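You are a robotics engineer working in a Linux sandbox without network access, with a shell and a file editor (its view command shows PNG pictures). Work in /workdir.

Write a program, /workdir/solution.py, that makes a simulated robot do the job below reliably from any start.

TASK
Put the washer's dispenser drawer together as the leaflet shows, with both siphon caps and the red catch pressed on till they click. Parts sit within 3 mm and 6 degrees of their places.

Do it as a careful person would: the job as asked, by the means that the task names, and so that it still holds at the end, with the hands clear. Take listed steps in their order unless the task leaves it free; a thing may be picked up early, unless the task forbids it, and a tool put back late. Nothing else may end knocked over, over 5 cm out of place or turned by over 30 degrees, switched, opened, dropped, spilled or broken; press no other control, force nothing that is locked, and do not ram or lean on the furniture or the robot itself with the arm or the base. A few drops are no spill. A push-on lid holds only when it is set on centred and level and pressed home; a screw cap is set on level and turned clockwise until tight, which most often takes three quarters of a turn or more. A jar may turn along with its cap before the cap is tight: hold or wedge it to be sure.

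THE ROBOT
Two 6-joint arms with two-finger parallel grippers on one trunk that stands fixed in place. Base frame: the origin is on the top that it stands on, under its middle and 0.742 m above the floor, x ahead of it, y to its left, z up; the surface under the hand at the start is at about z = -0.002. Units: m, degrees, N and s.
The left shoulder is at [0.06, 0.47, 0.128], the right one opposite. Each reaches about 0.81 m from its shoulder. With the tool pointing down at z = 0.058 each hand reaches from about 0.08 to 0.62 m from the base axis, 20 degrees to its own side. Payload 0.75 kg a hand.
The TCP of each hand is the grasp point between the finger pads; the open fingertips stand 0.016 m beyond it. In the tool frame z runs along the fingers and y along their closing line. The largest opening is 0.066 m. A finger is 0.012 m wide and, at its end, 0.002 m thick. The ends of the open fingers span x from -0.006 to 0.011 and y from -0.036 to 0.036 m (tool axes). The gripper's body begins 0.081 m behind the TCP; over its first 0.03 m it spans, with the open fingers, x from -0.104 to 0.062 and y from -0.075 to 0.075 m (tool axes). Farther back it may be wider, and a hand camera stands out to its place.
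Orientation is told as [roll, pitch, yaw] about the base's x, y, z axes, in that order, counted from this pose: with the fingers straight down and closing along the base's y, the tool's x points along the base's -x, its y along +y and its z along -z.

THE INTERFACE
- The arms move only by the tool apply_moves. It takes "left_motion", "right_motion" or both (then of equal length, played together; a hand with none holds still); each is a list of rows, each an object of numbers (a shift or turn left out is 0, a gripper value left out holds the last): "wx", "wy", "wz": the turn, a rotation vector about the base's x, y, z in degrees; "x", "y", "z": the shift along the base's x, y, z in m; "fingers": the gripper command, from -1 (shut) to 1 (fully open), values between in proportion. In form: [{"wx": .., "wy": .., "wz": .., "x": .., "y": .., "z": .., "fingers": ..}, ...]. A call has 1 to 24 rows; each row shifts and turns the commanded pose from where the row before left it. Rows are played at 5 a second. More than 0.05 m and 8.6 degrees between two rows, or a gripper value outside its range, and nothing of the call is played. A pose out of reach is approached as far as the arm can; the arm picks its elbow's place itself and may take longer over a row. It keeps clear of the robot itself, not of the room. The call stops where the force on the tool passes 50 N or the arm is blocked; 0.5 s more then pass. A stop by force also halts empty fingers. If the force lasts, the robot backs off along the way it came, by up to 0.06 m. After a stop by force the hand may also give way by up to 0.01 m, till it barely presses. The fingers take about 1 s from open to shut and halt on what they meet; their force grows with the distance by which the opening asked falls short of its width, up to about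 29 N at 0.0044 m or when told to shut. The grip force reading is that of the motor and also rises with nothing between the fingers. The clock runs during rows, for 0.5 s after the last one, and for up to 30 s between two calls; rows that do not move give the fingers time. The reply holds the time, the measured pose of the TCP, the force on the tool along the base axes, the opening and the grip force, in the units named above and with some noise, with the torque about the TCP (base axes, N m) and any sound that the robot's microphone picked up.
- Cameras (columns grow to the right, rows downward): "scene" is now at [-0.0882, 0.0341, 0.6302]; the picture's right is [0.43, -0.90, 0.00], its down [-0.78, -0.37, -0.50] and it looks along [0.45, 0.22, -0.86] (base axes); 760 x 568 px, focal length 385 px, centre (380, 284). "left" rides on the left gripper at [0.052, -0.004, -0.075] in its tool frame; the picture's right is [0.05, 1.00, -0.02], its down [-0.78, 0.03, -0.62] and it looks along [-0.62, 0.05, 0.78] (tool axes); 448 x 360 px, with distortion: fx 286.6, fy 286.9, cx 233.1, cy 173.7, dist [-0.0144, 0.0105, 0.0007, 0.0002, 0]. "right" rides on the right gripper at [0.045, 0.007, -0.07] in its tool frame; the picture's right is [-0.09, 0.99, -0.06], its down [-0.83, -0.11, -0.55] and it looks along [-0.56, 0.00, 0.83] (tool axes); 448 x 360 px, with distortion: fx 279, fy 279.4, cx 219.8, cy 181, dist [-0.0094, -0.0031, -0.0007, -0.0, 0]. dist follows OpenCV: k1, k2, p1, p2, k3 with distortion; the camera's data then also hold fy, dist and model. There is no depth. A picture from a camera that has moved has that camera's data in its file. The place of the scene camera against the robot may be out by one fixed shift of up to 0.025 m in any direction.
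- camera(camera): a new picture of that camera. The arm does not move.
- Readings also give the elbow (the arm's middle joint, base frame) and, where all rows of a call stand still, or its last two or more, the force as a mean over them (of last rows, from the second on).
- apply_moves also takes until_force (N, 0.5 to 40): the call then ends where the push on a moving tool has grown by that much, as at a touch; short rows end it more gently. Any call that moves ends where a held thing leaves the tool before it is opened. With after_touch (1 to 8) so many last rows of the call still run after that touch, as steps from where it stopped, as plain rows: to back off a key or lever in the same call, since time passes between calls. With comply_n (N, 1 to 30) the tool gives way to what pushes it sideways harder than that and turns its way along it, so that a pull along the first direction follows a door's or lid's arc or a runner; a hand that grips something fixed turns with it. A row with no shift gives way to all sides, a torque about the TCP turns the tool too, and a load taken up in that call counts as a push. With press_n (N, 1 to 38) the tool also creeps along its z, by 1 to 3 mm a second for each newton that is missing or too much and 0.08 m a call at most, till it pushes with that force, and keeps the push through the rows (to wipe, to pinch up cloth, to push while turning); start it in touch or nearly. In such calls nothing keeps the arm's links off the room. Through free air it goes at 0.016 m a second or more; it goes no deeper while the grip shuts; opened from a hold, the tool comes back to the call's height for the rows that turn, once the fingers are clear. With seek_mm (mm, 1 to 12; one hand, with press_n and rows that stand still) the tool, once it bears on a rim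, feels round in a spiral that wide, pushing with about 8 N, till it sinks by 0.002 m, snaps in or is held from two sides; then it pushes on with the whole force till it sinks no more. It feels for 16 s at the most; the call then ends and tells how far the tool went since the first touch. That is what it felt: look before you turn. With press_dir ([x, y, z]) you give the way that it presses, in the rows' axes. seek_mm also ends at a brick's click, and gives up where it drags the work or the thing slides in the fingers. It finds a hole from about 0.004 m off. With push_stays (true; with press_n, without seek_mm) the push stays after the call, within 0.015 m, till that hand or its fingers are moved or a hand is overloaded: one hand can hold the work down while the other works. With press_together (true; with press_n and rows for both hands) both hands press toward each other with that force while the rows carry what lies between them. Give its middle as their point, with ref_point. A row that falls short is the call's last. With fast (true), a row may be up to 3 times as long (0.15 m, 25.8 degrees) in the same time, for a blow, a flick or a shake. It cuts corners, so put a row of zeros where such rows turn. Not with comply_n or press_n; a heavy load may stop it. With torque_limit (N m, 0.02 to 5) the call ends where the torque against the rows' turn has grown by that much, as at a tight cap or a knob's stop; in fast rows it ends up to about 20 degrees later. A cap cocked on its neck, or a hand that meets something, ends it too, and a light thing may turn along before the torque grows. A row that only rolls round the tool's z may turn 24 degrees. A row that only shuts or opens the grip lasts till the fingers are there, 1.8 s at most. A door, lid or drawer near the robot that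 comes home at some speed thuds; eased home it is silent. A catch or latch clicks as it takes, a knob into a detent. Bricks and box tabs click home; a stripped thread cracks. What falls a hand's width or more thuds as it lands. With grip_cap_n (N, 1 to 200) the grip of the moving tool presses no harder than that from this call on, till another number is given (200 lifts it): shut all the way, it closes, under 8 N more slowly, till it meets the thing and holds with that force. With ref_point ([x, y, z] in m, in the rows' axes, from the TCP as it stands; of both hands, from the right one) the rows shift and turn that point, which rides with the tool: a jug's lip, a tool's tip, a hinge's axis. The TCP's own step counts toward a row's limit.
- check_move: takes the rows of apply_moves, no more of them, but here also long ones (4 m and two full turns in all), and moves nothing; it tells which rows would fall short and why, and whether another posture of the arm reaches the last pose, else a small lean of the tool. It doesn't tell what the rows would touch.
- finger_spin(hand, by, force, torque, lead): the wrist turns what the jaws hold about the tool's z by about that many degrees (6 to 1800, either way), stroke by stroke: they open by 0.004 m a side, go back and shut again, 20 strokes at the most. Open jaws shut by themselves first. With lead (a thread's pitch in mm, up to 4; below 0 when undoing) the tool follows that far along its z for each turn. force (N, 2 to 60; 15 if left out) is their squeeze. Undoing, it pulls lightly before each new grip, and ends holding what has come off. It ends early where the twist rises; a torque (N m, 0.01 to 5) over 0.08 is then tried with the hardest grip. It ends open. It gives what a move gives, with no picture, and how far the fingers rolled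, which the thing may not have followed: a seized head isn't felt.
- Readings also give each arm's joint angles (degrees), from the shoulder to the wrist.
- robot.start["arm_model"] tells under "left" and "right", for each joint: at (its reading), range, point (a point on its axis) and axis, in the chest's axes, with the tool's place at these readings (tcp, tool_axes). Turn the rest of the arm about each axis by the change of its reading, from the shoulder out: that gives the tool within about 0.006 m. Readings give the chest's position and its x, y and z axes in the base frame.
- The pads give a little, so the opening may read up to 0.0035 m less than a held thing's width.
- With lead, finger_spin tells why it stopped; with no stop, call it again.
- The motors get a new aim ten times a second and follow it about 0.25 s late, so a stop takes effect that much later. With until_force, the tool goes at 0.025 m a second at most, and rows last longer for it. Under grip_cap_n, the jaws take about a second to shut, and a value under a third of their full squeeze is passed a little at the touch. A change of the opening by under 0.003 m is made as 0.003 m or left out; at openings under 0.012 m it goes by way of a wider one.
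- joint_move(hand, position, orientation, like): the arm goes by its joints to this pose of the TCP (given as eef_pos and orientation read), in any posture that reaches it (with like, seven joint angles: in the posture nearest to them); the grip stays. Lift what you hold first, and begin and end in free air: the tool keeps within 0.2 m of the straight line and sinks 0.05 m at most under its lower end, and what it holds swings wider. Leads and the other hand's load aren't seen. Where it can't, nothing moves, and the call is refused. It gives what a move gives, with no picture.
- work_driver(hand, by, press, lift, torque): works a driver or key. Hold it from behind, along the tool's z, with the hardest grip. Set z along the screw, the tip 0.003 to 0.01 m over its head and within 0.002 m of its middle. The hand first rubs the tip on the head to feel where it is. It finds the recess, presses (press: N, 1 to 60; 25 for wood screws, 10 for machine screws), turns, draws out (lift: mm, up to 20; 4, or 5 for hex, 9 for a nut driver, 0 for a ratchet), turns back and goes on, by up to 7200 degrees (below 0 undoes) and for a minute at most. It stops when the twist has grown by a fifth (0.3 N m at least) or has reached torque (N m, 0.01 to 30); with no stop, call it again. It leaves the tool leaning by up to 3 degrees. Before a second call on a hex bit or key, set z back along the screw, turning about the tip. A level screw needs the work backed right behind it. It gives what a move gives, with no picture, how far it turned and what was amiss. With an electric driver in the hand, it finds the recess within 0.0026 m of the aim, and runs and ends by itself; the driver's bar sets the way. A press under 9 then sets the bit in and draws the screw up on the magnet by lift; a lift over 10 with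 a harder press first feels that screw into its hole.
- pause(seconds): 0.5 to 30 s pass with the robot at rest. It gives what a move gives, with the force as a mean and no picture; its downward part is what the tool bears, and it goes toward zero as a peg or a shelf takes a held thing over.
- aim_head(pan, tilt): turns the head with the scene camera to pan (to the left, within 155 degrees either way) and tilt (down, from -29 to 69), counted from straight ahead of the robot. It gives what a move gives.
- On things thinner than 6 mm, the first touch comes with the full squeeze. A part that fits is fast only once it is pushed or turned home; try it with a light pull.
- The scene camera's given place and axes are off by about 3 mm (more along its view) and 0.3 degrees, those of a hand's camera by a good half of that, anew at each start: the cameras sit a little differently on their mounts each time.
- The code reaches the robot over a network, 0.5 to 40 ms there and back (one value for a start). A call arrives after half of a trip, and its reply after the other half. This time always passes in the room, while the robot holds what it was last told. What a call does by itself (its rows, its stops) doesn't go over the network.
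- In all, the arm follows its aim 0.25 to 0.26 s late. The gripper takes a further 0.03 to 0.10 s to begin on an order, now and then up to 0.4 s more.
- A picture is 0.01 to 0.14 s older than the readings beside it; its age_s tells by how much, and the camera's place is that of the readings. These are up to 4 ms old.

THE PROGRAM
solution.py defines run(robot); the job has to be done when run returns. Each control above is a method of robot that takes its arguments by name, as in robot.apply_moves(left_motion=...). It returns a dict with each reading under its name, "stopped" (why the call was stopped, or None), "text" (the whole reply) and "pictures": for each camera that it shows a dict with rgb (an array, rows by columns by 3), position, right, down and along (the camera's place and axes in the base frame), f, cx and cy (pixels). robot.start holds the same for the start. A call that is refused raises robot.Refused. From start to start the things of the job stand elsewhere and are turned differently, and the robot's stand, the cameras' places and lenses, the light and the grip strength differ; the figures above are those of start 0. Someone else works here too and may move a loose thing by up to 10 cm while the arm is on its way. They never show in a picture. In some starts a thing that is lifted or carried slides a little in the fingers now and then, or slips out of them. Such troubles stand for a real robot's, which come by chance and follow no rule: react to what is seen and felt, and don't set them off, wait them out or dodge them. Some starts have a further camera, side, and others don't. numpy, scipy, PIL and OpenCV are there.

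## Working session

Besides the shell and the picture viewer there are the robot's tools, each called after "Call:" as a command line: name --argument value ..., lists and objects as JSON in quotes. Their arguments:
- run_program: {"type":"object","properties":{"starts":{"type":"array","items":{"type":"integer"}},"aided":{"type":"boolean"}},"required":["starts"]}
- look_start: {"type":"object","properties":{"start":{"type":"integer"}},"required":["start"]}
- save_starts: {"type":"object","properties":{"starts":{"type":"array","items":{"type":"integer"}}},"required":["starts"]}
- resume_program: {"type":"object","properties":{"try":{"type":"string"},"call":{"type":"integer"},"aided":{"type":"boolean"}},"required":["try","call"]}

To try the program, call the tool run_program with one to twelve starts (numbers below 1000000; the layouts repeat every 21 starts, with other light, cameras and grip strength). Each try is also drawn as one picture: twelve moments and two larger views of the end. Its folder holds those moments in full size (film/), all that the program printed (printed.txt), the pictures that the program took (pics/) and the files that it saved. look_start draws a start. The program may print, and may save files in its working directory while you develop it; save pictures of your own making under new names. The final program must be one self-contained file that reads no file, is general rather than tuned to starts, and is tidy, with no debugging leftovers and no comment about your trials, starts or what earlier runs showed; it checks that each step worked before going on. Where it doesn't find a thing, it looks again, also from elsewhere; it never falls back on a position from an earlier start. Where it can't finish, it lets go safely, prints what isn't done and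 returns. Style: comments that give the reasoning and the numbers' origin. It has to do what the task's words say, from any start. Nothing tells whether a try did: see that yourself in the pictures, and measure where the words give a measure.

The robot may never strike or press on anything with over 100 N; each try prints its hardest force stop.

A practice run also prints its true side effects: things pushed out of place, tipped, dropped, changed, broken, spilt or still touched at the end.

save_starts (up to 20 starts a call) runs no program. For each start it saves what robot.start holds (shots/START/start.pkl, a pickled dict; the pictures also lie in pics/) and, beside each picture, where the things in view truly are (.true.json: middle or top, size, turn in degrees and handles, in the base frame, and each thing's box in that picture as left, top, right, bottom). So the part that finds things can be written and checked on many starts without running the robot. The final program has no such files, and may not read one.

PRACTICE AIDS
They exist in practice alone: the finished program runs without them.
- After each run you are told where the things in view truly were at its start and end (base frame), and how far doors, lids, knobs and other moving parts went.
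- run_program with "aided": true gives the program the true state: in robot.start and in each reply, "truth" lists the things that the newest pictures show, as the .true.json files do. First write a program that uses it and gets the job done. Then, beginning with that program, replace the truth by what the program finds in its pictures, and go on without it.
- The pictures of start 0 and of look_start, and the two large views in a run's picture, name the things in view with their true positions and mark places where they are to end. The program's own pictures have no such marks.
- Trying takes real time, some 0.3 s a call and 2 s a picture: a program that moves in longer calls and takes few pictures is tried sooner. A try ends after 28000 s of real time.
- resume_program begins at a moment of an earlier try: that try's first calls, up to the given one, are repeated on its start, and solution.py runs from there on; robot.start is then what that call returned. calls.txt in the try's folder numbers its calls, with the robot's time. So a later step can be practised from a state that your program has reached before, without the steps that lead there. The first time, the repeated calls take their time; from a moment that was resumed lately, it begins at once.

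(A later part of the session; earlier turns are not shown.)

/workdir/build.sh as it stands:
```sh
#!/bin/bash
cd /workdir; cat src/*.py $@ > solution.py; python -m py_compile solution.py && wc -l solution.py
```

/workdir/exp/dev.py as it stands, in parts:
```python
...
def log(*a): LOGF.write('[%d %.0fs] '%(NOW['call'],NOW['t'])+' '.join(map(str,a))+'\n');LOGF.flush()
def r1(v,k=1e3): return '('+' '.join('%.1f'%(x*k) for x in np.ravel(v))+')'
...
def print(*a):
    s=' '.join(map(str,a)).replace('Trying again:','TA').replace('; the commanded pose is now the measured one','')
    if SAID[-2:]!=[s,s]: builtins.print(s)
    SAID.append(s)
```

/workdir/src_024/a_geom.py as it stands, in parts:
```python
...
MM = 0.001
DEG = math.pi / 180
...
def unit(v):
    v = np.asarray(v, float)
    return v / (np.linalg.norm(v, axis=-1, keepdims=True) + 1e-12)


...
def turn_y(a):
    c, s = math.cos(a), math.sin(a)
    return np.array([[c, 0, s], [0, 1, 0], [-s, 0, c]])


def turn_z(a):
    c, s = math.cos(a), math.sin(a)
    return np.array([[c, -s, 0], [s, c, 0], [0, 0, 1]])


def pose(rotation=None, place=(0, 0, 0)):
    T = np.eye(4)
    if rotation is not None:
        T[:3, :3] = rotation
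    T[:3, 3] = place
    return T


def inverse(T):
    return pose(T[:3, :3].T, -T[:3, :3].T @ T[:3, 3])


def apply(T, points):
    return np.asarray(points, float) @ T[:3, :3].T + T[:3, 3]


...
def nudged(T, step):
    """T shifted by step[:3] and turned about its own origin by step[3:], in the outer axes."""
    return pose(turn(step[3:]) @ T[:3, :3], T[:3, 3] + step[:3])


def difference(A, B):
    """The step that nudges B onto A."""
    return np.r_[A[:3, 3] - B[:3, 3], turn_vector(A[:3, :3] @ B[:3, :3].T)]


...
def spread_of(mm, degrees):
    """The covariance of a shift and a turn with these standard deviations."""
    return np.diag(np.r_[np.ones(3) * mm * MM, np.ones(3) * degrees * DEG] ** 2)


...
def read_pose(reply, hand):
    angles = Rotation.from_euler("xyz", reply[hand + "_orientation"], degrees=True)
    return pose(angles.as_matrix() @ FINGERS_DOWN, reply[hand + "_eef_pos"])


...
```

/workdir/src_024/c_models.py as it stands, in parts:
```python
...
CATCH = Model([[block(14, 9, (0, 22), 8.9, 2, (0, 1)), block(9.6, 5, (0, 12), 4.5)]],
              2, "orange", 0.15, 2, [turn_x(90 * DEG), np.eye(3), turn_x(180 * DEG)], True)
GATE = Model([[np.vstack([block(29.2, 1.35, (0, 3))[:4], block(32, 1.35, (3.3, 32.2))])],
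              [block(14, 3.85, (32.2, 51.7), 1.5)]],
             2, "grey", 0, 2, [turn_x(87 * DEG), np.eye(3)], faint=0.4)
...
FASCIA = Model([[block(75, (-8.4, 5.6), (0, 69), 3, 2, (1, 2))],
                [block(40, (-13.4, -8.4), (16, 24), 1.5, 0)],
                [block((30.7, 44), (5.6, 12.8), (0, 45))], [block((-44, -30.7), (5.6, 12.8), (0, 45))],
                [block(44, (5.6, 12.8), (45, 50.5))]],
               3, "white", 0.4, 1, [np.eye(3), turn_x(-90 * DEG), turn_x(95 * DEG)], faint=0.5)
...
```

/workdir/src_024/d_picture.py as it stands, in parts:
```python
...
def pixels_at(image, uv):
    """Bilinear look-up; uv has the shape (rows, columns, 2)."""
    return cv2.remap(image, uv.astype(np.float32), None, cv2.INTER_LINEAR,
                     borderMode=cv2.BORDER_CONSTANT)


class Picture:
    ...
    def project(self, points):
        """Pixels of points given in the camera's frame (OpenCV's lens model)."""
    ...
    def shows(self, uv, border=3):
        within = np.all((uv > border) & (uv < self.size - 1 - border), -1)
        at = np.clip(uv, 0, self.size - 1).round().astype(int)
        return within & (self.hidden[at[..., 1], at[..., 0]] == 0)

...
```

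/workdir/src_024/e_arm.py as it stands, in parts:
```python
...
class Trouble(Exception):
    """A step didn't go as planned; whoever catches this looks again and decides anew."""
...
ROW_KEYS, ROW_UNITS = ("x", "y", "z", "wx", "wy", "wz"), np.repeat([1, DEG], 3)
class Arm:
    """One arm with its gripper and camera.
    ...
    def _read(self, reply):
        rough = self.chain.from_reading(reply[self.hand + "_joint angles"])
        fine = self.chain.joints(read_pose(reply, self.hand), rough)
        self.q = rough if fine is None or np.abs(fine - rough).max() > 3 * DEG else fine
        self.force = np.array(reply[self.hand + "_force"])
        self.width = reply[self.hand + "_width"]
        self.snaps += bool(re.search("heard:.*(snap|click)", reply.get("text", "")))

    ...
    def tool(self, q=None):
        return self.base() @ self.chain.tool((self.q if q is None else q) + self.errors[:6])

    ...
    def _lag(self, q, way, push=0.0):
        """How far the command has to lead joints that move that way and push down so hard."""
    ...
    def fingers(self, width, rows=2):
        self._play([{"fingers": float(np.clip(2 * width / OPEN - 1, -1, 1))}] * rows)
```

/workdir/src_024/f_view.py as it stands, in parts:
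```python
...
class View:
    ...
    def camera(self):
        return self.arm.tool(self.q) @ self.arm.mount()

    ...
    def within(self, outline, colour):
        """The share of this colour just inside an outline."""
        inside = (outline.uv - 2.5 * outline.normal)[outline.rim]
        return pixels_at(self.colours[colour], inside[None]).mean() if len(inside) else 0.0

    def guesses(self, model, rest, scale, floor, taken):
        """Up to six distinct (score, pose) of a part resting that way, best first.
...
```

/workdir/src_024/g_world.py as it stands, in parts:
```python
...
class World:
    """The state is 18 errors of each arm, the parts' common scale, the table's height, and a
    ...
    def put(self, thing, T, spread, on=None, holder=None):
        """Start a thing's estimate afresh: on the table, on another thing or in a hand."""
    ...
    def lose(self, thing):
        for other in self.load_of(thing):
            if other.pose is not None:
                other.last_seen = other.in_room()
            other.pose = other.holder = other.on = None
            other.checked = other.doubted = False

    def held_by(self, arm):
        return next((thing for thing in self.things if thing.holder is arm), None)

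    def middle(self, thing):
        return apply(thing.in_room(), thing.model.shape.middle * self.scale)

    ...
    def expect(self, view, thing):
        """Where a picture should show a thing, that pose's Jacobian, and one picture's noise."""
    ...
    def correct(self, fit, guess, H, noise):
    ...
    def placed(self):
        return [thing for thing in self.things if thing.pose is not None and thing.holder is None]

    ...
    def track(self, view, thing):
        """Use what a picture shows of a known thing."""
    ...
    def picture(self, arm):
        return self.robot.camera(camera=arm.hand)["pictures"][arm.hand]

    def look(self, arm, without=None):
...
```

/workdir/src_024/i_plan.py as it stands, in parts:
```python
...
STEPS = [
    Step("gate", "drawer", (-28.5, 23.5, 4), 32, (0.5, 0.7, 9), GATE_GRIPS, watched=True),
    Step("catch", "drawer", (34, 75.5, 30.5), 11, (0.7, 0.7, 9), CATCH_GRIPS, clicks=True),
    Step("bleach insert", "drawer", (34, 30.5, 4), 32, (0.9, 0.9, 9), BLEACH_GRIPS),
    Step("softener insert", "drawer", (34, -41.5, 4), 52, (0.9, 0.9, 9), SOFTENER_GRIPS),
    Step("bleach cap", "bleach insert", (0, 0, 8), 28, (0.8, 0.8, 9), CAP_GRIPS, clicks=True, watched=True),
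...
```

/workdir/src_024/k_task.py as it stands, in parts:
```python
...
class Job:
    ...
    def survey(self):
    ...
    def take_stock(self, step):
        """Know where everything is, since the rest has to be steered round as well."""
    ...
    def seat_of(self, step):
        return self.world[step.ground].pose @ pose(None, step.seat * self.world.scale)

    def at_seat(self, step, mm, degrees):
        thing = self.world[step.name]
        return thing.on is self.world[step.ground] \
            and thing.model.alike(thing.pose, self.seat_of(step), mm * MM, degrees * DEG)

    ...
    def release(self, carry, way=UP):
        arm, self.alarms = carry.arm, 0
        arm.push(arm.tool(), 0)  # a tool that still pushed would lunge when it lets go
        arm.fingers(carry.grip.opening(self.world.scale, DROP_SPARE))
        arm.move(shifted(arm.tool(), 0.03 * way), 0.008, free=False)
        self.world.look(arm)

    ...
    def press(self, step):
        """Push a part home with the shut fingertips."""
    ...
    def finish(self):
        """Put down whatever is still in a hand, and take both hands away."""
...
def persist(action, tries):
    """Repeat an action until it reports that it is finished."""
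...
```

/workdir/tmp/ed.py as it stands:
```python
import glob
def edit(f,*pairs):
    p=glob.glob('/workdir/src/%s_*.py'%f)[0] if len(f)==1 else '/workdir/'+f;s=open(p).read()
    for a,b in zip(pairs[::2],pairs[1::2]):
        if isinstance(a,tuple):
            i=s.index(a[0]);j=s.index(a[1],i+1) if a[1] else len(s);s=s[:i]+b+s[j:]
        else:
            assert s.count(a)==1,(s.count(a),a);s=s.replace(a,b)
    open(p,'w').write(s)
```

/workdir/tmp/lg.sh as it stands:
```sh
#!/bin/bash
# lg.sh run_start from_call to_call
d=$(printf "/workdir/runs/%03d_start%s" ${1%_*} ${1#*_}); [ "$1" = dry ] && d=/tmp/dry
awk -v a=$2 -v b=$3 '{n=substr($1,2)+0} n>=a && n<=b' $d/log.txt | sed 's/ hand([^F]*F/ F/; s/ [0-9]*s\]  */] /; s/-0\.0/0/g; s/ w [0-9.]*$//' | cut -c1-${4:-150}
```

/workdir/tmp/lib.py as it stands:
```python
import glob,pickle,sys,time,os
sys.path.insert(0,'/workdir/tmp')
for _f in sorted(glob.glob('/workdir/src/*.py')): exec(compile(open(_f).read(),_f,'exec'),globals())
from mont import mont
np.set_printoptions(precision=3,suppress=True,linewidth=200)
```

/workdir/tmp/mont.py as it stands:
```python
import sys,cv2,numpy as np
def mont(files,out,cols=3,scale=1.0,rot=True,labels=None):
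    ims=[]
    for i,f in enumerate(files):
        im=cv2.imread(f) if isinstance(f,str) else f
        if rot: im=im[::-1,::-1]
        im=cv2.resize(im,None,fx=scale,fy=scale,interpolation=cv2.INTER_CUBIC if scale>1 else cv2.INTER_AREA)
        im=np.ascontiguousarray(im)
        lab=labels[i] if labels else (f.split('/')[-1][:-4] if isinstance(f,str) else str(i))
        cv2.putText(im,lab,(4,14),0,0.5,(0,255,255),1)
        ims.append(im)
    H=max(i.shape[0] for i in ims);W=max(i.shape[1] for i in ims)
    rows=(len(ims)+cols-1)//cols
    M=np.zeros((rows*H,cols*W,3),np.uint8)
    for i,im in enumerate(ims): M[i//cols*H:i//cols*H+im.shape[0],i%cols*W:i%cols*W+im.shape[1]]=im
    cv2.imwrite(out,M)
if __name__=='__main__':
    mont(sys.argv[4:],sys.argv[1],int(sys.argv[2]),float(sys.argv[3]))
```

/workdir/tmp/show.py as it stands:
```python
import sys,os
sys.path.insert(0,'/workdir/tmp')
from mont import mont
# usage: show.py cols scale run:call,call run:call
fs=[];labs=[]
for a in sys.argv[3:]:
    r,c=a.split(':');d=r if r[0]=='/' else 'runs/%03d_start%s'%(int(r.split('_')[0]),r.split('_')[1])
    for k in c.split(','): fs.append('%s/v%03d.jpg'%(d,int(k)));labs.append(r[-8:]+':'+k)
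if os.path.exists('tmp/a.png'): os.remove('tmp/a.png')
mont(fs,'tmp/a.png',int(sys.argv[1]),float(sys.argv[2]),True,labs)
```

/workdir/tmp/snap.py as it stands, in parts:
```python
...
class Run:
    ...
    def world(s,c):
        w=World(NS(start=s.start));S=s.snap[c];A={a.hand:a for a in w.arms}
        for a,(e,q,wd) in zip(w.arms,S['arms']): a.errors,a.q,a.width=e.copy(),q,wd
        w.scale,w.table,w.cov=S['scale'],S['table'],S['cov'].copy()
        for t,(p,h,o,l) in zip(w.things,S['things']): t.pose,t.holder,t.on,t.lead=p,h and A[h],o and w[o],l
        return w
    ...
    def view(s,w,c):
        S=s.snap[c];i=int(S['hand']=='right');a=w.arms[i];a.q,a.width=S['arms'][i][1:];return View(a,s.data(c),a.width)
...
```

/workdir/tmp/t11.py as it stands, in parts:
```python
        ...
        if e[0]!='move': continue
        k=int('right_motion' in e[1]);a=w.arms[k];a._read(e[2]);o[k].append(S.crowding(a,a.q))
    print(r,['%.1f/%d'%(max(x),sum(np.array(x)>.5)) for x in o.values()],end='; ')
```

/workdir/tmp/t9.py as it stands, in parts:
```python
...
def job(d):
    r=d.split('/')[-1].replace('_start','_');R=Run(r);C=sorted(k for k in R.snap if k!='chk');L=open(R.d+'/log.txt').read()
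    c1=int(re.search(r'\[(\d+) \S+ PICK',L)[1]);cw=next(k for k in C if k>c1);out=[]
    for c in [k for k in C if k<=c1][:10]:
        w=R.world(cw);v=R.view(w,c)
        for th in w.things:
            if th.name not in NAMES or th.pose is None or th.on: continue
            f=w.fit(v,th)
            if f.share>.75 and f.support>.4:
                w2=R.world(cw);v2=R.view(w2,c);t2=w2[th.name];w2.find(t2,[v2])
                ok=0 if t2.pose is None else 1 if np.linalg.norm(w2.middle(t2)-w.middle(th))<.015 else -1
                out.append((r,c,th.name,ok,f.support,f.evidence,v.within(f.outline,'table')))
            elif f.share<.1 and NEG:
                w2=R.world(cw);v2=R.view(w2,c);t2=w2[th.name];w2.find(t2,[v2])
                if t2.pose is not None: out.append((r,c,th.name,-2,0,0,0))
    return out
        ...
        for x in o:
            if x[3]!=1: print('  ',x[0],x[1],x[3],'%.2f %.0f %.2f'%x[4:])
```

View /workdir/tmp/a.png

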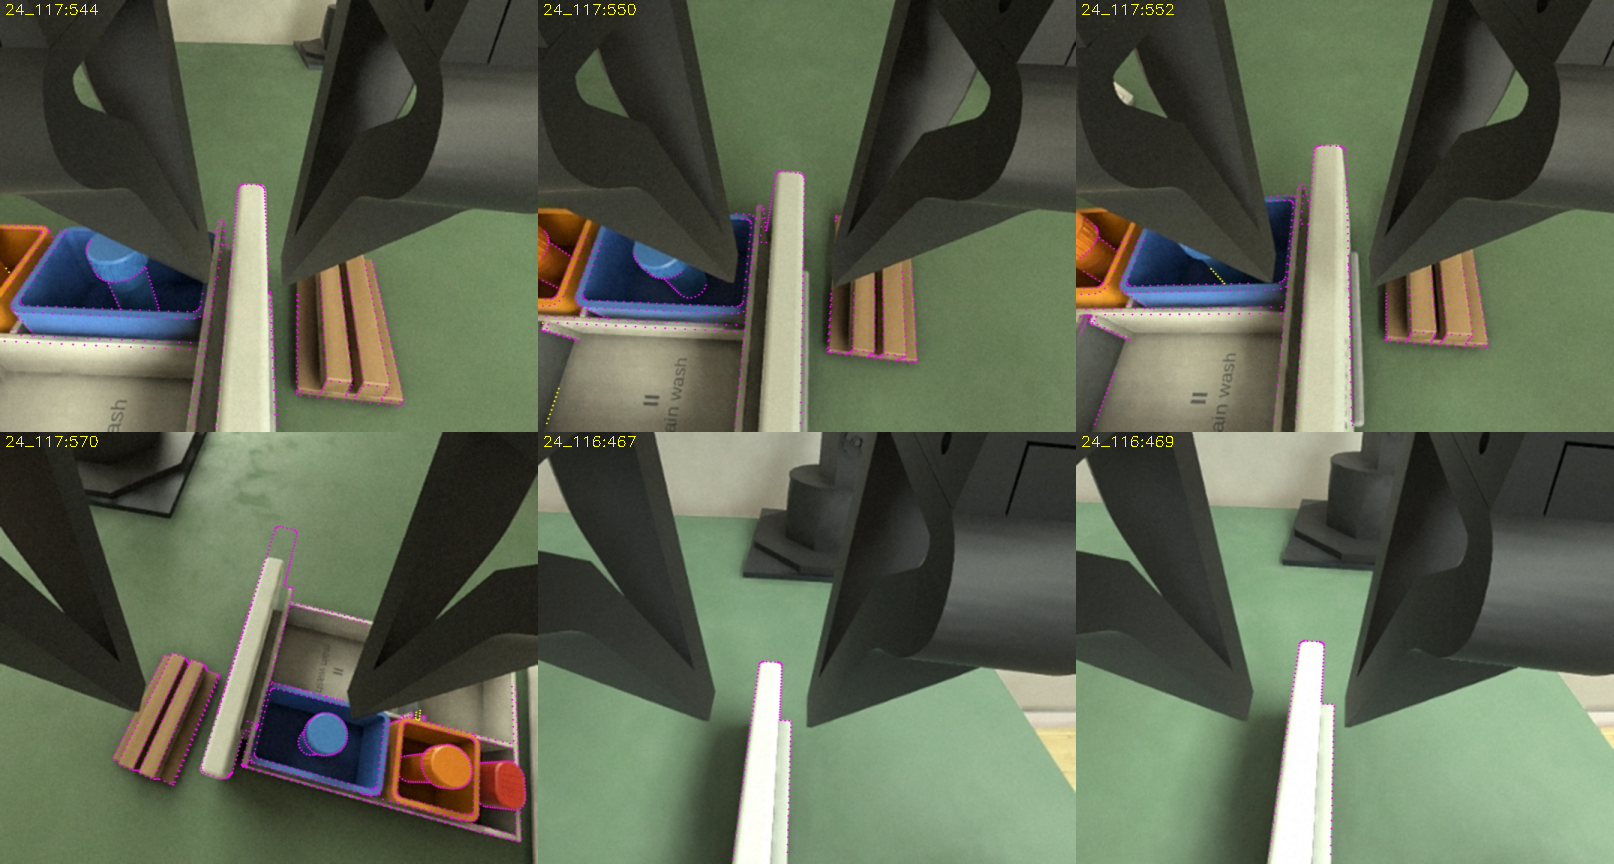

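```bash
cd /workdir/tmp && ./lg.sh 24_116 464 469 130; python - <<'E'
from snap import *
R=Run('24_116');w=R.world(467);a=w.arms[0]
for c in (465,466,468,470,471,472,473):
    e=R.rec[c-1];a._read(e[2]);print(c,(a.q/DEG).round(1),np.array([[r.get(k,0) for k in 'xyz'] for r in e[1]['left_motion']]).sum(0)/MM,np.array(e[2]['left_eef_pos'])/MM)
print(R.rec[470][2]['text'][-300:])
E
```

```text
[464] PICK fascia left lean -12 at (127.3 -93.2 26.5) lead 3.0 s 0.926 table -6.6 expect
[465] (-8.2 -1.1 -60.0)(0.9 1.0 0.9) F (-1.3 9.5 -0.9)
[466] (-10.4 -0.8 -59.6)(0.8 0.5 0.9) F (-1.6 8.3 -1.0)
[467] look l fascia 0.92/334/2 
[468] (-8.5 0.5 -41.6)(0.8 0.3 0.5) F (0.6 0.2 0.9)
[469] look l fascia 0.92/356/1 
465 [-83.2  36.4  56.5  -1.6  76.5  10.1] [-153.865 -559.708 -135.218] [120.8 -88.8 122.1]
466 [-83.2  36.6  56.4  -1.6  76.1  10.1] [0. 0. 0.] [121.1 -91.  122.2]
468 [-83.2  37.4  58.3  -1.5  73.   10.1] [  0.385  -2.092 -21.825] [122.3 -93.6 104. ]
470 [-83.5  37.8  59.3  -1.   71.4   9.2] [ 0.245 -2.333 -7.676] [121.3 -95.   96. ]
471 [-83.5  38.4  59.6  -1.   70.6   9.3] [ 1.621 -1.445 -8.554] [121.5 -96.2  88.6]
472 [-83.5  38.6  60.6  -0.9  69.6   9.2] [ 0.05  -0.894 -5.854] [121.6 -95.3  81.4]
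473 [-83.5  39.2  60.2  -0.9  69.3   9.2] [-0.055 -0.406 -4.406] [121.8 -97.5  77.9]
.0208
right_grasp_force: 0.0
right_joint angles: [10.4, -25.5, 0.0, 111.1, -1.6, 96.8, 9.5]
right_elbow: [-0.0139, -0.4839, 0.4242]
left joints allow a turn about the tool's z of: [160.0, -180.0]
chest position: [0.0001, 0.0001, 0.1281]
chest axes: [[1.0, 0.0, 0.0], [0.0, 1.0, 0.0], [0.0, 0.0, 1.0]]
```

```bash
cd /workdir/tmp && python - <<'E'
from snap import *
for r in ('23_107','24_116','24_119','22_0'):
    R=Run(r);w=World(NS(start=R.start))
    for i,e in enumerate(R.rec):
        if e[0]=='move' and e[2]['stopped']:
            a=w.arms[int('right_motion' in e[1])];a._read(e[2]);k=a.hand+'_motion'
            sag=lambda:difference(a.chain.tool(a.q+a._lag(a.q,np.zeros(6))),a.chain.tool(a.q))
            pred=sag();cmd=read_pose(e[2],a.hand);o=[]
            for f in R.rec[i+1:]:
                if f[0]=='move' and k in f[1] and len(o)<60:
                    for row in f[1][k]: cmd=nudged(cmd,[row.get(x,0) for x in ROW_KEYS]*ROW_UNITS)
                    a._read(f[2]);o.append(difference(a.chain.tool(a.q+a._lag(a.q,np.zeros(6))),cmd))
            U=np.repeat([MM,DEG],3);print(r,i+1,(pred/U).round(1),(np.median(o,0)/U).round(1));break
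E
```

```text
23_107 212 [ 0.  -0.2 14.1 -1.5 -0.8 -0. ] [-0.  -1.6 14.6 -1.9  0.1 -0.1]
24_116 401 [ 0.2 -2.3 17.6 -1.9 -0.4  0. ] [ 0.7 -3.3 18.2 -1.3  0.7 -1. ]
24_119 464 [ 1.4 -0.7  6.6 -0.5 -1.  -0. ] [ 2.3 -1.2  9.8 -0.3  0.  -0.2]
22_0 453 [ 0.3 -2.3 12.2 -1.6 -0.2 -0. ] [ 1.1 -1.5 11.  -0.9 -0.1  0.3]
```

```bash
cd /workdir/tmp && export OMP_NUM_THREADS=1 OPENBLAS_NUM_THREADS=1; cat > e4.py <<'E'
from ed import edit
edit('e','''        self.trim_cov = np.diag(np.repeat([2 * MM, 0.2 * DEG, 0.1 * DEG], [3, 3, 12]) ** 2)
''','''        self.trim_cov = np.diag(np.repeat([0, 0.1 * DEG], [6, 12]) ** 2)
''','''        self._read(start)
        self.command = self.chain.tool(self.q + self._lag(self.q, np.zeros(6)))
''','''        self._read(start)
        self._infer_command()

    def _infer_command(self):
        """At the start and after a stop, the commanded pose is the one that the arm hangs from."""
        self.command = self.chain.tool(self.q + self._lag(self.q, np.zeros(6)))
        self.trim_cov[:6, :6] += spread_of(2, 0.3)
''','''                self.command = read_pose(reply, self.hand)
''','''                self._infer_command()
''')
edit('g','''        if expected.weight.sum() < 40:
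            return
''','''        # Edge-on in front of the drawer, the fascia is white on white and only misleads.
        if expected.weight.sum() < 40 or thing.model is FASCIA and thing.on and abs(inverse(guess)[1, 3]) < 0.04:
            return
''','''    def find_on(self''','''    def reconsider(self, view, thing, T):
        """Move a thing's estimate to T on its ground, unless this picture clearly speaks against that."""
        before, support = thing.pose, self.fit(view, thing).support
        for U in (T, before):
            self.put(thing, U, spread_of(1, 1), on=thing.on)
            fit = self.fit(view, thing)
            if fit.good and fit.support > support - 0.05:
                self.correct(fit, *self.expect(view, thing))
                view.fits[thing] = fit
                return

    def find_on(self''')
edit('k','''            telling = thing.pose[:3, 2 if thing.model is CATCH else 1] * in_doubt
''','''            telling = thing.pose[:3, 2 if thing.model is CATCH else 1] * (in_doubt or bool(seats))
''','''        for _ in range(4):
            in_doubt''','''        seats = [step for step in STEPS if step.name == thing.name and thing.on is world[step.ground]]
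        for _ in range(4):
            in_doubt''','''            ways.append(-view.camera()[:3, 2])
''','''            ways.append(-view.camera()[:3, 2])
            for step in seats:
                world.reconsider(view, thing, self.seat_of(step))
''','''on=world[step.ground])
        self.release(carry)
''','''on=world[step.ground])
        self.release(carry)
        if descent.onlooker:
            world.look(descent.onlooker)
''','''        self.take_stock(step)
        if self.at_seat(step, 4.5, 10) and (not step.clicks or self.presses >= 2):
            return True
        if step.clicks and self.at_seat(step, 9, 12) and self.presses < 2:
            self.press(step)
            return False
''','''        # One view tells a part's place to about 2 mm and 4 degrees, whereas a part that has caught
        # on a rim stands at least 10 mm high. Push fits stand up to 7 mm high till they are pressed.
        unpressed = step.clicks and self.presses < 2
        leeway = (9, 12) if unpressed else (4.5, 10)
        thing.doubted |= thing.on is world[step.ground] and not self.at_seat(step, *leeway)
        self.take_stock(step)
        if self.at_seat(step, *leeway):
            if unpressed:
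                self.press(step)
            return not unpressed
''')
E
python e4.py; grep -h "STEP .* (" ../runs/02[34]_*/log.txt | python -c "
import sys,re,numpy as np,collections
D=collections.defaultdict(list)
for l in sys.stdin:
    m=re.search(r'STEP (.*?) \((.*)\)\((.*)\)',l);D[m[1]].append(list(map(float,(m[2]+' '+m[3]).split())))
for k,v in D.items():
    v=np.array(v);print(k,len(v),'z',np.percentile(v[:,2],[0,10,50,90,100]),'dist',np.percentile(np.linalg.norm(v[:,:3],axis=1),[50,90,100]).round(1))
"; cat > t14.py <<'E'
from snap import *
R=Run('24_117')
for c in (570,587,602):
    w=R.world(c);v=R.view(w,c);th=w['fascia']
    for x in w.placed(): w.track(v,x)
    seat=lambda:w['drawer'].pose@pose(None,STEPS[-1].seat*w.scale)
    a=difference(th.pose,seat());s=w.fit(v,th).support;w.reconsider(v,th,seat());print(c,a[:3]/MM,s,difference(th.pose,seat())[:3]/MM,w.fit(v,th).support)
E
python t14.py
```

```text
gate 24 z [-2.4  -0.94 -0.1   0.54  1.  ] dist [1.1 2.4 6.8]
catch 42 z [-1.5  -0.6   0.3   1.49  2.7 ] dist [1.1 2.  2.9]
bleach insert 24 z [0.5 0.6 0.8 1.  1.1] dist [1.2 1.6 2. ]
softener insert 24 z [0.3  0.4  0.65 1.1  1.4 ] dist [1.2 1.6 3.7]
bleach cap 41 z [-0.1  0.4  1.5  2.3  3.1] dist [1.9 2.7 3.4]
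softener cap 38 z [-1.8   0.07  1.25  2.4   3.7 ] dist [1.8 2.7 4.4]
fascia 29 z [-1.2  -0.06  0.9  15.24 26.9 ] dist [ 2.3 21.6 27.1]
570 [ 3.098  2.841 29.664] 0.7244247496414047 [ 0.615 -0.081  0.251] 0.907504496773348
587 [ 0.824  2.618 26.958] 0.5418583929885726 [ 0.64  -0.352  0.229] 0.8782303755237427
602 [ 0.837 -0.881 24.152] 0.7012617848913955 [ 0.781 -0.463  0.232] 0.8999663774688937
```

```bash
cd /workdir && sed -i 's/stand up to 7 mm high/stand up to 4 mm high/' src/k_task.py && cat > exp/drop2.py <<'E'

DROPS={'gate':1,'catch':1,'bleach insert':1,'softener insert':1,'bleach cap':1,'fascia':1}
def _run(robot):
    job=Job(robot);w=job.world;left=dict(DROPS);rng=np.random.default_rng(int(abs(robot.start['left_eef_pos'][0])*1e4+abs(robot.start['right_eef_pos'][2])*1e7))
    for arm in w.arms:
        def follow(path,free=True,arm=arm,**k):
            th=w.held_by(arm)
            if th and len(path)>5 and left.get(th.name,0)>0 and not k:
                left[th.name]-=1;n=int(rng.integers(1,int(len(path)*.7)+1));Arm.follow(arm,path[:n],False);log('DROP',th.name,r1(w.middle(th)))
                arm.fingers(arm.width+.008);arm.fingers(0);w.lose(th);raise Trouble('dropped')
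            Arm.follow(arm,path,free,**k)
        arm.follow=follow
    job.survey()
    for step in STEPS:
        try: persist(functools.partial(job.advance,step),14);job.done.append(step)
        except Impossible as e:
            print('FAILED',step.name,e)
            if any(t.holder for t in w.things) or 'insert' in step.name: break
    job.finish()
_print=print
def print(*a):
    if 'dropped' not in str(a): _print(*a)
E
./build.sh exp/dev.py exp/drop2.py
```

```text
2439 solution.py
```

Call:
run_program --starts '[126,127,128,130,132,135]' --aided true

```text
start 126: the program ran to its end; ended at 1011 s after 842 calls; force stops 0; side effects: none; picture: runs/025_start126/film.png
truly, at the start (base frame, m): dispenser drawer middle [0.152, 0.225, 0.026], turned 25.0 degrees; softener insert middle [0.35, 0.165, 0.021], turned -172.0 degrees; bleach insert middle [0.355, 0.329, 0.021], turned 147.0 degrees; liquid gate middle [0.249, -0.031, 0.031], turned 117.0 degrees; fascia panel middle [0.299, -0.131, 0.033], turned -179.0 degrees; softener siphon cap middle [0.297, 0.489, 0.009], turned -176.0 degrees; bleach siphon cap middle [0.208, 0.5, 0.009], turned 54.0 degrees; release catch middle [0.158, -0.06, 0.007], turned -137.0 degrees; descaler sachets box middle [0.55, 0.7, 0.06], turned 161.0 degrees
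truly, at the end (base frame, m): dispenser drawer middle [0.151, 0.225, 0.026], turned 25.0 degrees; softener insert middle [0.2, 0.201, 0.025], turned 25.0 degrees; bleach insert middle [0.168, 0.268, 0.025], turned 25.0 degrees; liquid gate middle [0.115, 0.235, 0.028], turned 25.0 degrees; fascia panel middle [0.193, 0.134, 0.036], turned 25.0 degrees; softener siphon cap middle [0.2, 0.201, 0.038], turned 24.0 degrees; bleach siphon cap middle [0.168, 0.268, 0.038], turned -154.0 degrees; release catch middle [0.15, 0.309, 0.04], turned -155.0 degrees; descaler sachets box middle [0.55, 0.7, 0.06], turned 161.0 degrees
snaps 3 thuds 0
VERDICT ok

start 127: the program ran to its end; ended at 1970 s after 1678 calls; force stops 1, the hardest at 50 N; side effects: none; picture: runs/025_start127/film.png
truly, at the start (base frame, m): dispenser drawer middle [0.267, 0.098, 0.021], turned 64.0 degrees; softener insert middle [0.438, 0.11, 0.017], turned -50.0 degrees; bleach insert middle [0.372, 0.321, 0.017], turned 44.0 degrees; liquid gate middle [0.22, -0.083, 0.025], turned 77.0 degrees; fascia panel middle [0.212, -0.337, 0.027], turned 89.0 degrees; softener siphon cap middle [0.235, 0.269, 0.005], turned 105.0 degrees; bleach siphon cap middle [0.42, 0.218, 0.005], turned 77.0 degrees; release catch middle [0.357, -0.051, 0.004], turned 117.0 degrees; slotted block middle [0.22, -0.083, 0.005], turned -103.0 degrees; dispenser drawer leaflet middle [0.625, -0.009, 0.122], turned -83.0 degrees
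truly, at the end (base frame, m): dispenser drawer middle [0.254, 0.172, 0.021], turned 71.0 degrees; softener insert middle [0.3, 0.189, 0.02], turned 71.0 degrees; bleach insert middle [0.238, 0.21, 0.02], turned 71.0 degrees; liquid gate middle [0.26, -0.045, 0.008], turned 113.0 degrees; fascia panel middle [0.341, 0.141, 0.03], turned 71.0 degrees; softener siphon cap middle [0.242, 0.155, 0.009], turned -110.0 degrees; bleach siphon cap middle [0.238, 0.21, 0.031], turned -134.0 degrees; release catch middle [0.198, 0.224, 0.033], turned 70.0 degrees; descaler sachets box middle [0.607, 0.558, 0.079], turned -118.0 degrees; slotted block middle [0.22, -0.083, 0.005], turned -102.0 degrees
TA the gate hasn't been found yet
FAILED gate the gate can't be found
TA the softener insert isn't where it was
TA the softener insert isn't where it was
TA stopped in row 3 (left hand): the force on the tool passed its limit at 50 N (the readings are from after the stop)
TA the drawer hasn't been found yet
TA the softener cap hasn't been found yet
FAILED softener cap the softener cap can't be found
snaps 2 thuds 0
VERDICT ['liquid gate(-176.8 -98.1 -14.9)42 tilt 112', 'softener insert(-0.5 0.5 -0.1)0 tilt 180', 'softener siphon cap(-51.5 44.3 -22.7)0 tilt 86']

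start 128: the program ran to its end; ended at 682 s after 703 calls; force stops 0; side effects: none; picture: runs/025_start128/film.png
truly, at the start (base frame, m): dispenser drawer middle [0.139, 0.144, 0.021], turned 164.0 degrees; softener insert middle [0.322, -0.007, 0.016], turned -166.0 degrees; bleach insert middle [0.188, 0.323, 0.016], turned 106.0 degrees; liquid gate middle [0.328, 0.369, 0.025], turned 29.0 degrees; fascia panel middle [0.208, -0.021, 0.028], turned -122.0 degrees; softener siphon cap middle [0.309, 0.204, 0.004], turned -117.0 degrees; bleach siphon cap middle [0.3, 0.119, 0.004], turned -23.0 degrees; release catch middle [0.333, 0.428, 0.002], turned 174.0 degrees; slotted block middle [0.329, 0.35, 0.003], turned -154.0 degrees; descaler sachets box middle [0.504, 0.656, 0.077], turned -113.0 degrees; dispenser drawer leaflet middle [0.56, 0.205, 0.122], turned -85.0 degrees
truly, at the end (base frame, m): dispenser drawer middle [0.14, 0.139, 0.021], turned 165.0 degrees; softener insert middle [0.322, -0.007, 0.016], turned -166.0 degrees; bleach insert middle [0.118, 0.185, 0.037], turned -15.0 degrees; liquid gate middle [0.161, 0.109, 0.023], turned 165.0 degrees; fascia panel middle [0.208, -0.021, 0.028], turned -122.0 degrees; softener siphon cap middle [0.341, 0.183, 0.004], turned 129.0 degrees; bleach siphon cap middle [0.3, 0.119, 0.004], turned -23.0 degrees; release catch middle [0.276, 0.156, 0.004], turned 139.0 degrees; slotted block middle [0.329, 0.352, 0.003], turned -156.0 degrees; descaler sachets box middle [0.504, 0.656, 0.077], turned -113.0 degrees; dispenser drawer leaflet middle [0.56, 0.205, 0.122], turned -85.0 degrees
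TA the gate isn't where it was
TA no grip takes the catch to its place
TA no grip takes the catch to its place
FAILED catch 14 tries weren't enough
TA the bleach insert hasn't been found yet
FAILED bleach insert the bleach insert can't be found
snaps 0 thuds 1
VERDICT 6

start 130: the program ran to its end; ended at 679 s after 591 calls; force stops 0; side effects: none; picture: runs/025_start130/film.png
truly, at the start (base frame, m): dispenser drawer middle [0.405, 0.186, 0.018], turned -84.0 degrees; softener insert middle [0.247, 0.269, 0.013], turned -105.0 degrees; bleach insert middle [0.219, 0.059, 0.013], turned 81.0 degrees; liquid gate middle [0.388, 0.034, 0.022], turned 89.0 degrees; fascia panel middle [0.172, -0.089, 0.024], turned 25.0 degrees; softener siphon cap middle [0.265, 0.144, 0.001], turned -62.0 degrees; bleach siphon cap middle [0.155, 0.28, 0.001], turned 69.0 degrees; release catch middle [0.04, 0.192, 0.0], turned 72.0 degrees; slotted block middle [0.388, 0.034, 0.0], turned -91.0 degrees; dispenser drawer leaflet middle [0.63, 0.188, 0.123], turned -83.0 degrees
truly, at the end (base frame, m): dispenser drawer middle [0.411, 0.187, 0.018], turned -85.0 degrees; softener insert middle [0.379, 0.161, 0.043], turned 5.0 degrees; bleach insert middle [0.444, 0.156, 0.017], turned -176.0 degrees; liquid gate middle [0.432, 0.217, 0.02], turned 95.0 degrees; fascia panel middle [0.172, -0.089, 0.024], turned 25.0 degrees; softener siphon cap middle [0.265, 0.144, 0.001], turned -62.0 degrees; bleach siphon cap middle [0.155, 0.28, 0.001], turned 69.0 degrees; release catch middle [0.487, 0.16, 0.031], turned -86.0 degrees; descaler sachets box middle [0.539, 0.696, 0.025], turned -46.0 degrees
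TA the softener insert hasn't been found yet
FAILED softener insert the softener insert can't be found
snaps 1 thuds 1
VERDICT 4

start 132: the program ran to its end; ended at 726 s after 674 calls; force stops 0; side effects: none; picture: runs/025_start132/film.png
truly, at the start (base frame, m): dispenser drawer middle [0.272, 0.07, 0.023], turned -131.0 degrees; softener insert middle [0.382, 0.268, 0.018], turned 141.0 degrees; bleach insert middle [0.351, -0.108, 0.018], turned -99.0 degrees; liquid gate middle [0.45, 0.135, 0.027], turned 133.0 degrees; fascia panel middle [0.201, -0.125, 0.029], turned -167.0 degrees; softener siphon cap middle [0.246, 0.26, 0.007], turned 41.0 degrees; bleach siphon cap middle [0.202, 0.339, 0.007], turned -142.0 degrees; release catch middle [0.392, -0.311, 0.005], turned -148.0 degrees; slotted block middle [0.45, 0.135, 0.006], turned -47.0 degrees; dispenser drawer leaflet middle [0.64, 0.076, 0.128], turned -92.0 degrees
truly, at the end (base frame, m): dispenser drawer middle [0.273, 0.07, 0.023], turned -131.0 degrees; softener insert middle [0.263, 0.105, 0.025], turned 37.0 degrees; bleach insert middle [0.273, 0.028, 0.022], turned 49.0 degrees; liquid gate middle [0.51, -0.013, 0.0], turned 172.0 degrees; fascia panel middle [0.201, -0.125, 0.029], turned -167.0 degrees; softener siphon cap middle [0.246, 0.26, 0.007], turned 41.0 degrees; bleach siphon cap middle [0.202, 0.339, 0.007], turned -142.0 degrees; release catch middle [0.305, 0.0, 0.035], turned -132.0 degrees; descaler sachets box middle [0.639, 0.54, 0.061], turned 150.0 degrees; slotted block middle [0.45, 0.135, 0.006], turned -47.0 degrees
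TA the gate hasn't been found yet
FAILED gate the gate can't be found
TA stopped in row 7 (right hand): the held thing left the tool
TA the softener insert hasn't been found yet
FAILED softener insert the softener insert can't be found
snaps 1 thuds 1
VERDICT 5

start 135: the program ran to its end; ended at 1109 s after 926 calls; force stops 0; side effects: none; picture: runs/025_start135/film.png
truly, at the start (base frame, m): dispenser drawer middle [0.193, 0.163, 0.02], turned -29.0 degrees; softener insert middle [0.267, 0.457, 0.015], turned -49.0 degrees; bleach insert middle [0.414, 0.322, 0.015], turned 130.0 degrees; liquid gate middle [0.397, 0.002, 0.023], turned 86.0 degrees; fascia panel middle [0.253, -0.058, 0.026], turned 125.0 degrees; softener siphon cap middle [0.15, 0.334, 0.003], turned 82.0 degrees; bleach siphon cap middle [0.404, 0.16, 0.003], turned 159.0 degrees; release catch middle [0.392, 0.234, 0.001], turned 49.0 degrees; dispenser drawer leaflet middle [0.602, 0.319, 0.124], turned -79.0 degrees; descaler sachets box middle [0.558, 0.776, 0.06], turned -62.0 degrees
truly, at the end (base frame, m): dispenser drawer middle [0.229, 0.148, 0.02], turned -40.0 degrees; softener insert middle [0.228, 0.095, 0.019], turned 140.0 degrees; bleach insert middle [0.272, 0.15, 0.019], turned -130.0 degrees; liquid gate middle [0.222, 0.183, 0.022], turned -39.0 degrees; fascia panel middle [0.167, 0.074, 0.029], turned -40.0 degrees; softener siphon cap middle [0.228, 0.095, 0.03], turned 156.0 degrees; bleach siphon cap middle [0.272, 0.15, 0.03], turned -67.0 degrees; release catch middle [0.301, 0.183, 0.032], turned -40.0 degrees; dispenser drawer leaflet middle [0.602, 0.319, 0.124], turned -79.0 degrees
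TA the catch lies otherwise than planned
snaps 3 thuds 0
VERDICT ok
```

```bash
cd /workdir/tmp && export OMP_NUM_THREADS=1 OPENBLAS_NUM_THREADS=1; cat > slips.py <<'E'
import glob,re,collections
N=collections.Counter();n=0
for f in sorted(glob.glob('/workdir/runs/0[12]*/log.txt')):
    p=None;n+=1
    for l in open(f):
        m=re.search(r'PICK (.*?) (left|right)',l)
        if m: p=m[1];N[p]+=1
        if 'TROUBLE' in l and 'left the tool' in l: print(f.split('/')[-2],p,l[:50])
print(n,N)
E
python slips.py; for s in 126 127 128 130 132 135; do grep -h "DROP" ../runs/025_start$s/log.txt | sed 's/ [0-9]*s\] DROP//' | tr '\n' ' '; echo; done
```

```text
013_start13 bleach insert [223 370s] TROUBLE stopped in row 7 (left hand): t
013_start2 fascia [652 830s] TROUBLE stopped in row 6 (left hand): t
015_start2 fascia [100 135s] TROUBLE stopped in row 3 (left hand): t
017_start9 fascia [51 84s] TROUBLE stopped in row 11 (left hand): th
018_start15 fascia [458 628s] TROUBLE stopped in row 7 (right hand): 
018_start15 fascia [476 652s] TROUBLE stopped in row 10 (right hand):
018_start6 fascia [373 539s] TROUBLE stopped in row 12 (right hand):
019_start6 fascia [194 336s] TROUBLE stopped in row 5 (left hand): t
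020_start15 fascia [651 1072s] TROUBLE stopped in row 11 (right hand)
020_start9 fascia [395 628s] TROUBLE stopped in row 6 (left hand): t
020_start9 fascia [442 721s] TROUBLE stopped in row 21 (left hand): 
022_start0 fascia [453 647s] TROUBLE stopped in row 7 (left hand): t
023_start107 softener insert [212 302s] TROUBLE stopped in row 7 (left hand): t
024_start116 fascia [401 588s] TROUBLE stopped in row 7 (left hand): t
024_start119 fascia [464 687s] TROUBLE stopped in row 4 (left hand): t
025_start132 bleach insert [253 432s] TROUBLE stopped in row 7 (right hand): 
87 Counter({'fascia': 324, 'catch': 127, 'bleach cap': 111, 'gate': 82, 'bleach insert': 73, 'softener insert': 73, 'softener cap': 73, 'drawer': 9})
[55 gate (233.9 -19.1 90.3) [156 catch (134.3 -27.6 35.7) [259 bleach insert (204.4 278.5 129.7) [347 softener insert (348.4 164.4 78.9) [424 bleach cap (203.9 500.7 65.6) [581 fascia (181.3 -36.4 99.5) 
[53 gate (230.1 -49.2 108.2) [184 catch (285.4 -22.7 72.3) [296 bleach insert (368.6 312.3 53.3) [358 softener insert (331.4 135.4 128.9) [494 bleach cap (409.6 222.8 37.6) [994 fascia (224.6 -282.6 75.9) 
[53 gate (293.3 267.5 112.5) [210 catch (268.0 211.7 125.4) [353 bleach insert (135.6 169.4 118.4) 
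[54 gate (395.8 31.1 88.9) [140 catch (49.9 139.4 120.2) [258 bleach insert (329.5 79.9 106.9) [327 softener insert (353.2 173.9 130.7) 
[54 gate (440.1 126.8 73.9) [154 catch (391.0 -295.8 130.3) [271 bleach insert (401.0 -99.8 91.1) [336 softener insert (279.4 115.3 123.5) 
[54 gate (309.4 47.4 75.8) [213 catch (343.2 294.5 74.9) [298 bleach insert (307.7 178.4 122.0) [409 softener insert (296.2 411.0 64.9) [476 bleach cap (465.3 292.3 35.0) [672 fascia (253.8 -57.7 92.7) 
```

```bash
cd /workdir && tmp/lg.sh 25_127 360 385 120 | grep -v "^\[[0-9]*\] ("; f() { ls runs/025_start$1/v*.jpg | sed 's/.*\/v//; s/.jpg//' | sort -n | awk -v c=$2 '$1+0>c' | head -$3 | sed 's/^0*//' | paste -sd,; }; python tmp/show.py 4 0.5 25_127:$(f 127 358 2) 25_128:$(f 128 353 1) 25_130:$(f 130 327 1) 25_132:$(f 132 336 1) 25_127:$(f 127 53 1) 25_132:$(f 132 54 1) 25_128:$(f 128 210 1)
```

```text
[360] lose softener insert
[360] TROUBLE dropped
[360] STEP softener insert 
[363] look l drawer 0.64/738/1 bI 0.56/126/0 sC 0.76/81/1 bC 0.79/92/0 catch 0.79/41/0 
[363] found softener insert (385.8 127.8 33.7) up 0.00 lead 0.0 n 1
[363] INSPECT softener insert 0.0
[365] look l drawer 0.64/648/1 sI 0.86/274/3 bI 0.74/85/0 sC 0.79/90/0 
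[365] PICK softener insert left lean 40 at (386.0 127.7 33.8) lead 0.0 s 0.928 table -4.6 expect
[370] look l drawer 0.59/399/3 bC 0.84/187/1 MISSED ['softener insert']
[370] TROUBLE the softener insert isn't where it was
[370] STEP softener insert 
[370] INSPECT softener insert 0.0
[373] look l drawer 0.74/769/2 sI 0.66/313/14 
[373] PICK softener insert left lean 45 at (386.0 127.8 34.1) lead 0.0 s 0.928 table -4.5 expect
[377] look l drawer 0.66/434/1 bC 0.81/177/1 MISSED ['softener insert']
[377] TROUBLE the softener insert isn't where it was
[377] STEP softener insert 
[377] INSPECT softener insert 0.0
[380] look l drawer 0.79/826/1 sI 0.69/332/5 
[380] PICK softener insert left lean 40 at (386.0 127.8 34.2) lead 0.0 s 0.928 table -4.5 expect
[384] look l drawer 0.62/432/2 bC 0.85/190/0 MISSED ['softener insert']
[384] TROUBLE the softener insert isn't where it was
[384] STEP softener insert 
[384] INSPECT softener insert 0.0
```

View /workdir/tmp/a.png

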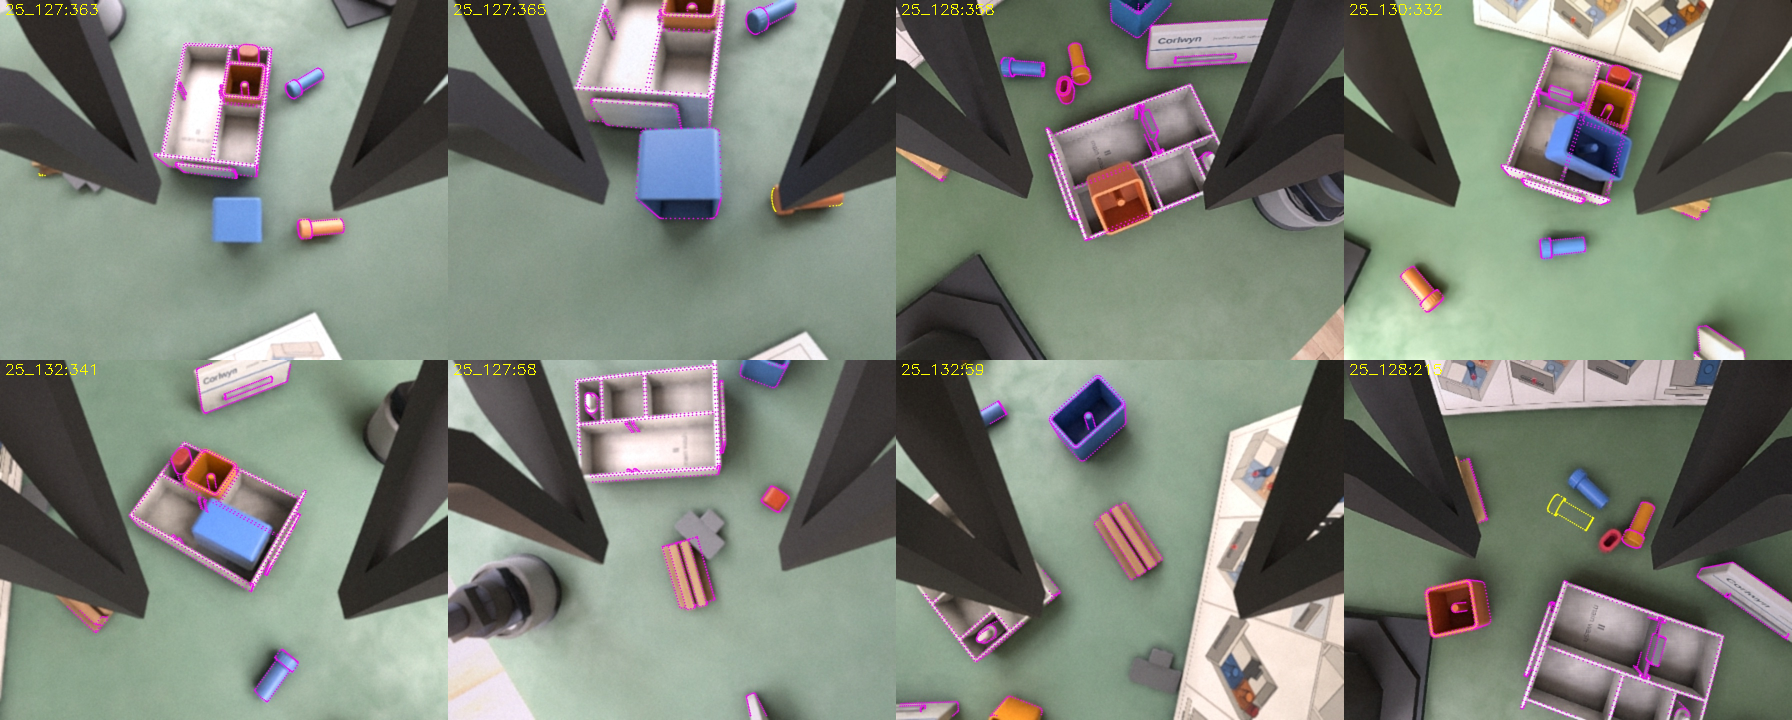

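```bash
cd /workdir/tmp && export OMP_NUM_THREADS=1 OPENBLAS_NUM_THREADS=1; cat > t15.py <<'E'
from snap import *
def cue(w,view,model,T):
    high=model.shape.high
    square=np.array([turn_z(k*90*DEG)@[1,t,1] for k in range(4) for t in np.linspace(-.7,.7,8)])
    uv=view.picture.project(apply(T,np.array([square*(high-[i*MM,i*MM,0]) for i in (2,5,7)])*w.scale))
    uv=uv[:,view.picture.shows(uv).all(0)]
    if uv.shape[1]<20: return None
    L=np.log(pixels_at(np.float32(view.picture.rgb),uv).max(2)+5)
    p=apply(T,[0,0,high[2]])
    return np.median(L[0]-L[1:].min(0)),np.percentile(L[0]-L[1:].min(0),70),-T[:3,2]@unit(p),np.linalg.norm(p)
O={0:[],1:[]}
for d in sorted(glob.glob('/workdir/runs/02[34]_*')):
    r=d.split('/')[-1].replace('_start','_');R=Run(r);C=sorted(k for k in R.snap if k!='chk');L=open(R.d+'/log.txt').read()
    for n in ('bleach insert','softener insert'):
        c1=int(re.search(r'\[(\d+) \S+ PICK '+n,L)[1]);cw=next(k for k in C if k>c1)
        for c in C[:10]+[c1,cw]:
            if c not in R.snap: continue
            w=R.world(cw);v=R.view(w,c);th=w[n];f=w.fit(v,th)
            if not f.good: continue
            m=pose(None,th.model.shape.middle*w.scale)
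            for i,Q in enumerate([np.eye(3),turn_y(90*DEG),turn_y(-90*DEG)]):
                k=cue(w,v,th.model,f.pose@m@pose(Q)@inverse(m)@pose(None,[0,0,3*MM*(i>0)]))
                if k and k[2]>.4: O[int(i>0)].append(k)
for k,o in O.items():
    o=np.array(o)
    for lo,hi in ((0,.25),(.25,.4),(.4,1)): s=o[(o[:,3]>lo)&(o[:,3]<hi)];print(k,hi,len(s),np.percentile(s[:,0],[0,2,10,50,90,98,100]).round(2))
R=Run('25_132');w=R.world(59);v=R.view(w,59);th=w['gate']
for sc,T in v.guesses(GATE,GATE.rests[0],w.scale,w.table,v.picture.hidden>9):
    w.put(th,T,spread_of((6,6,.3),(.3,.3,10)));f=w.fit(v,th,search=False);print('%.2f'%sc,w.middle(th),'%.2f %.0f %.2f'%(f.support,f.evidence,v.within(f.outline,'table')))
E
python t15.py; grep "found gate" ../runs/025_start132/log.txt | grep -v None
```

```text
0 0.25 93 [0.46 0.51 0.58 0.8  0.95 1.03 1.07]
0 0.4 90 [0.4  0.46 0.53 0.8  1.04 1.28 1.4 ]
0 1 67 [0.31 0.33 0.39 0.54 0.74 0.89 0.94]
[34 47s] found gate (451.1 134.7 21.7) up 1.00 lead 0.0 n 5Traceback (most recent call last):
  File "/workdir/tmp/t15.py", line 26, in <module>
    for lo,hi in ((0,.25),(.25,.4),(.4,1)): s=o[(o[:,3]>lo)&(o[:,3]<hi)];print(k,hi,len(s),np.percentile(s[:,0],[0,2,10,50,90,98,100]).round(2))
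                                                                                           ~~~~~~~~~~~~~^^^^^^^^^^^^^^^^^^^^^^^^^^^^^^
    return _quantile_unchecked(
        a, q, axis, out, overwrite_input, method, keepdims, weights)
    return _ureduce(a,
                    func=_quantile_ureduce_func,
    ...<5 lines>...
                    overwrite_input=overwrite_input,
                    method=method)
    r = func(a, **kwargs)
    result = _quantile(arr,
                       quantiles=q,
    ...<2 lines>...
                       out=out,
                       weights=wgt)
    slices_having_nans = np.isnan(arr[-1, ...])
                                  ~~~^^^^^^^^^
IndexError: index -1 is out of bounds for axis 0 with size 0
```

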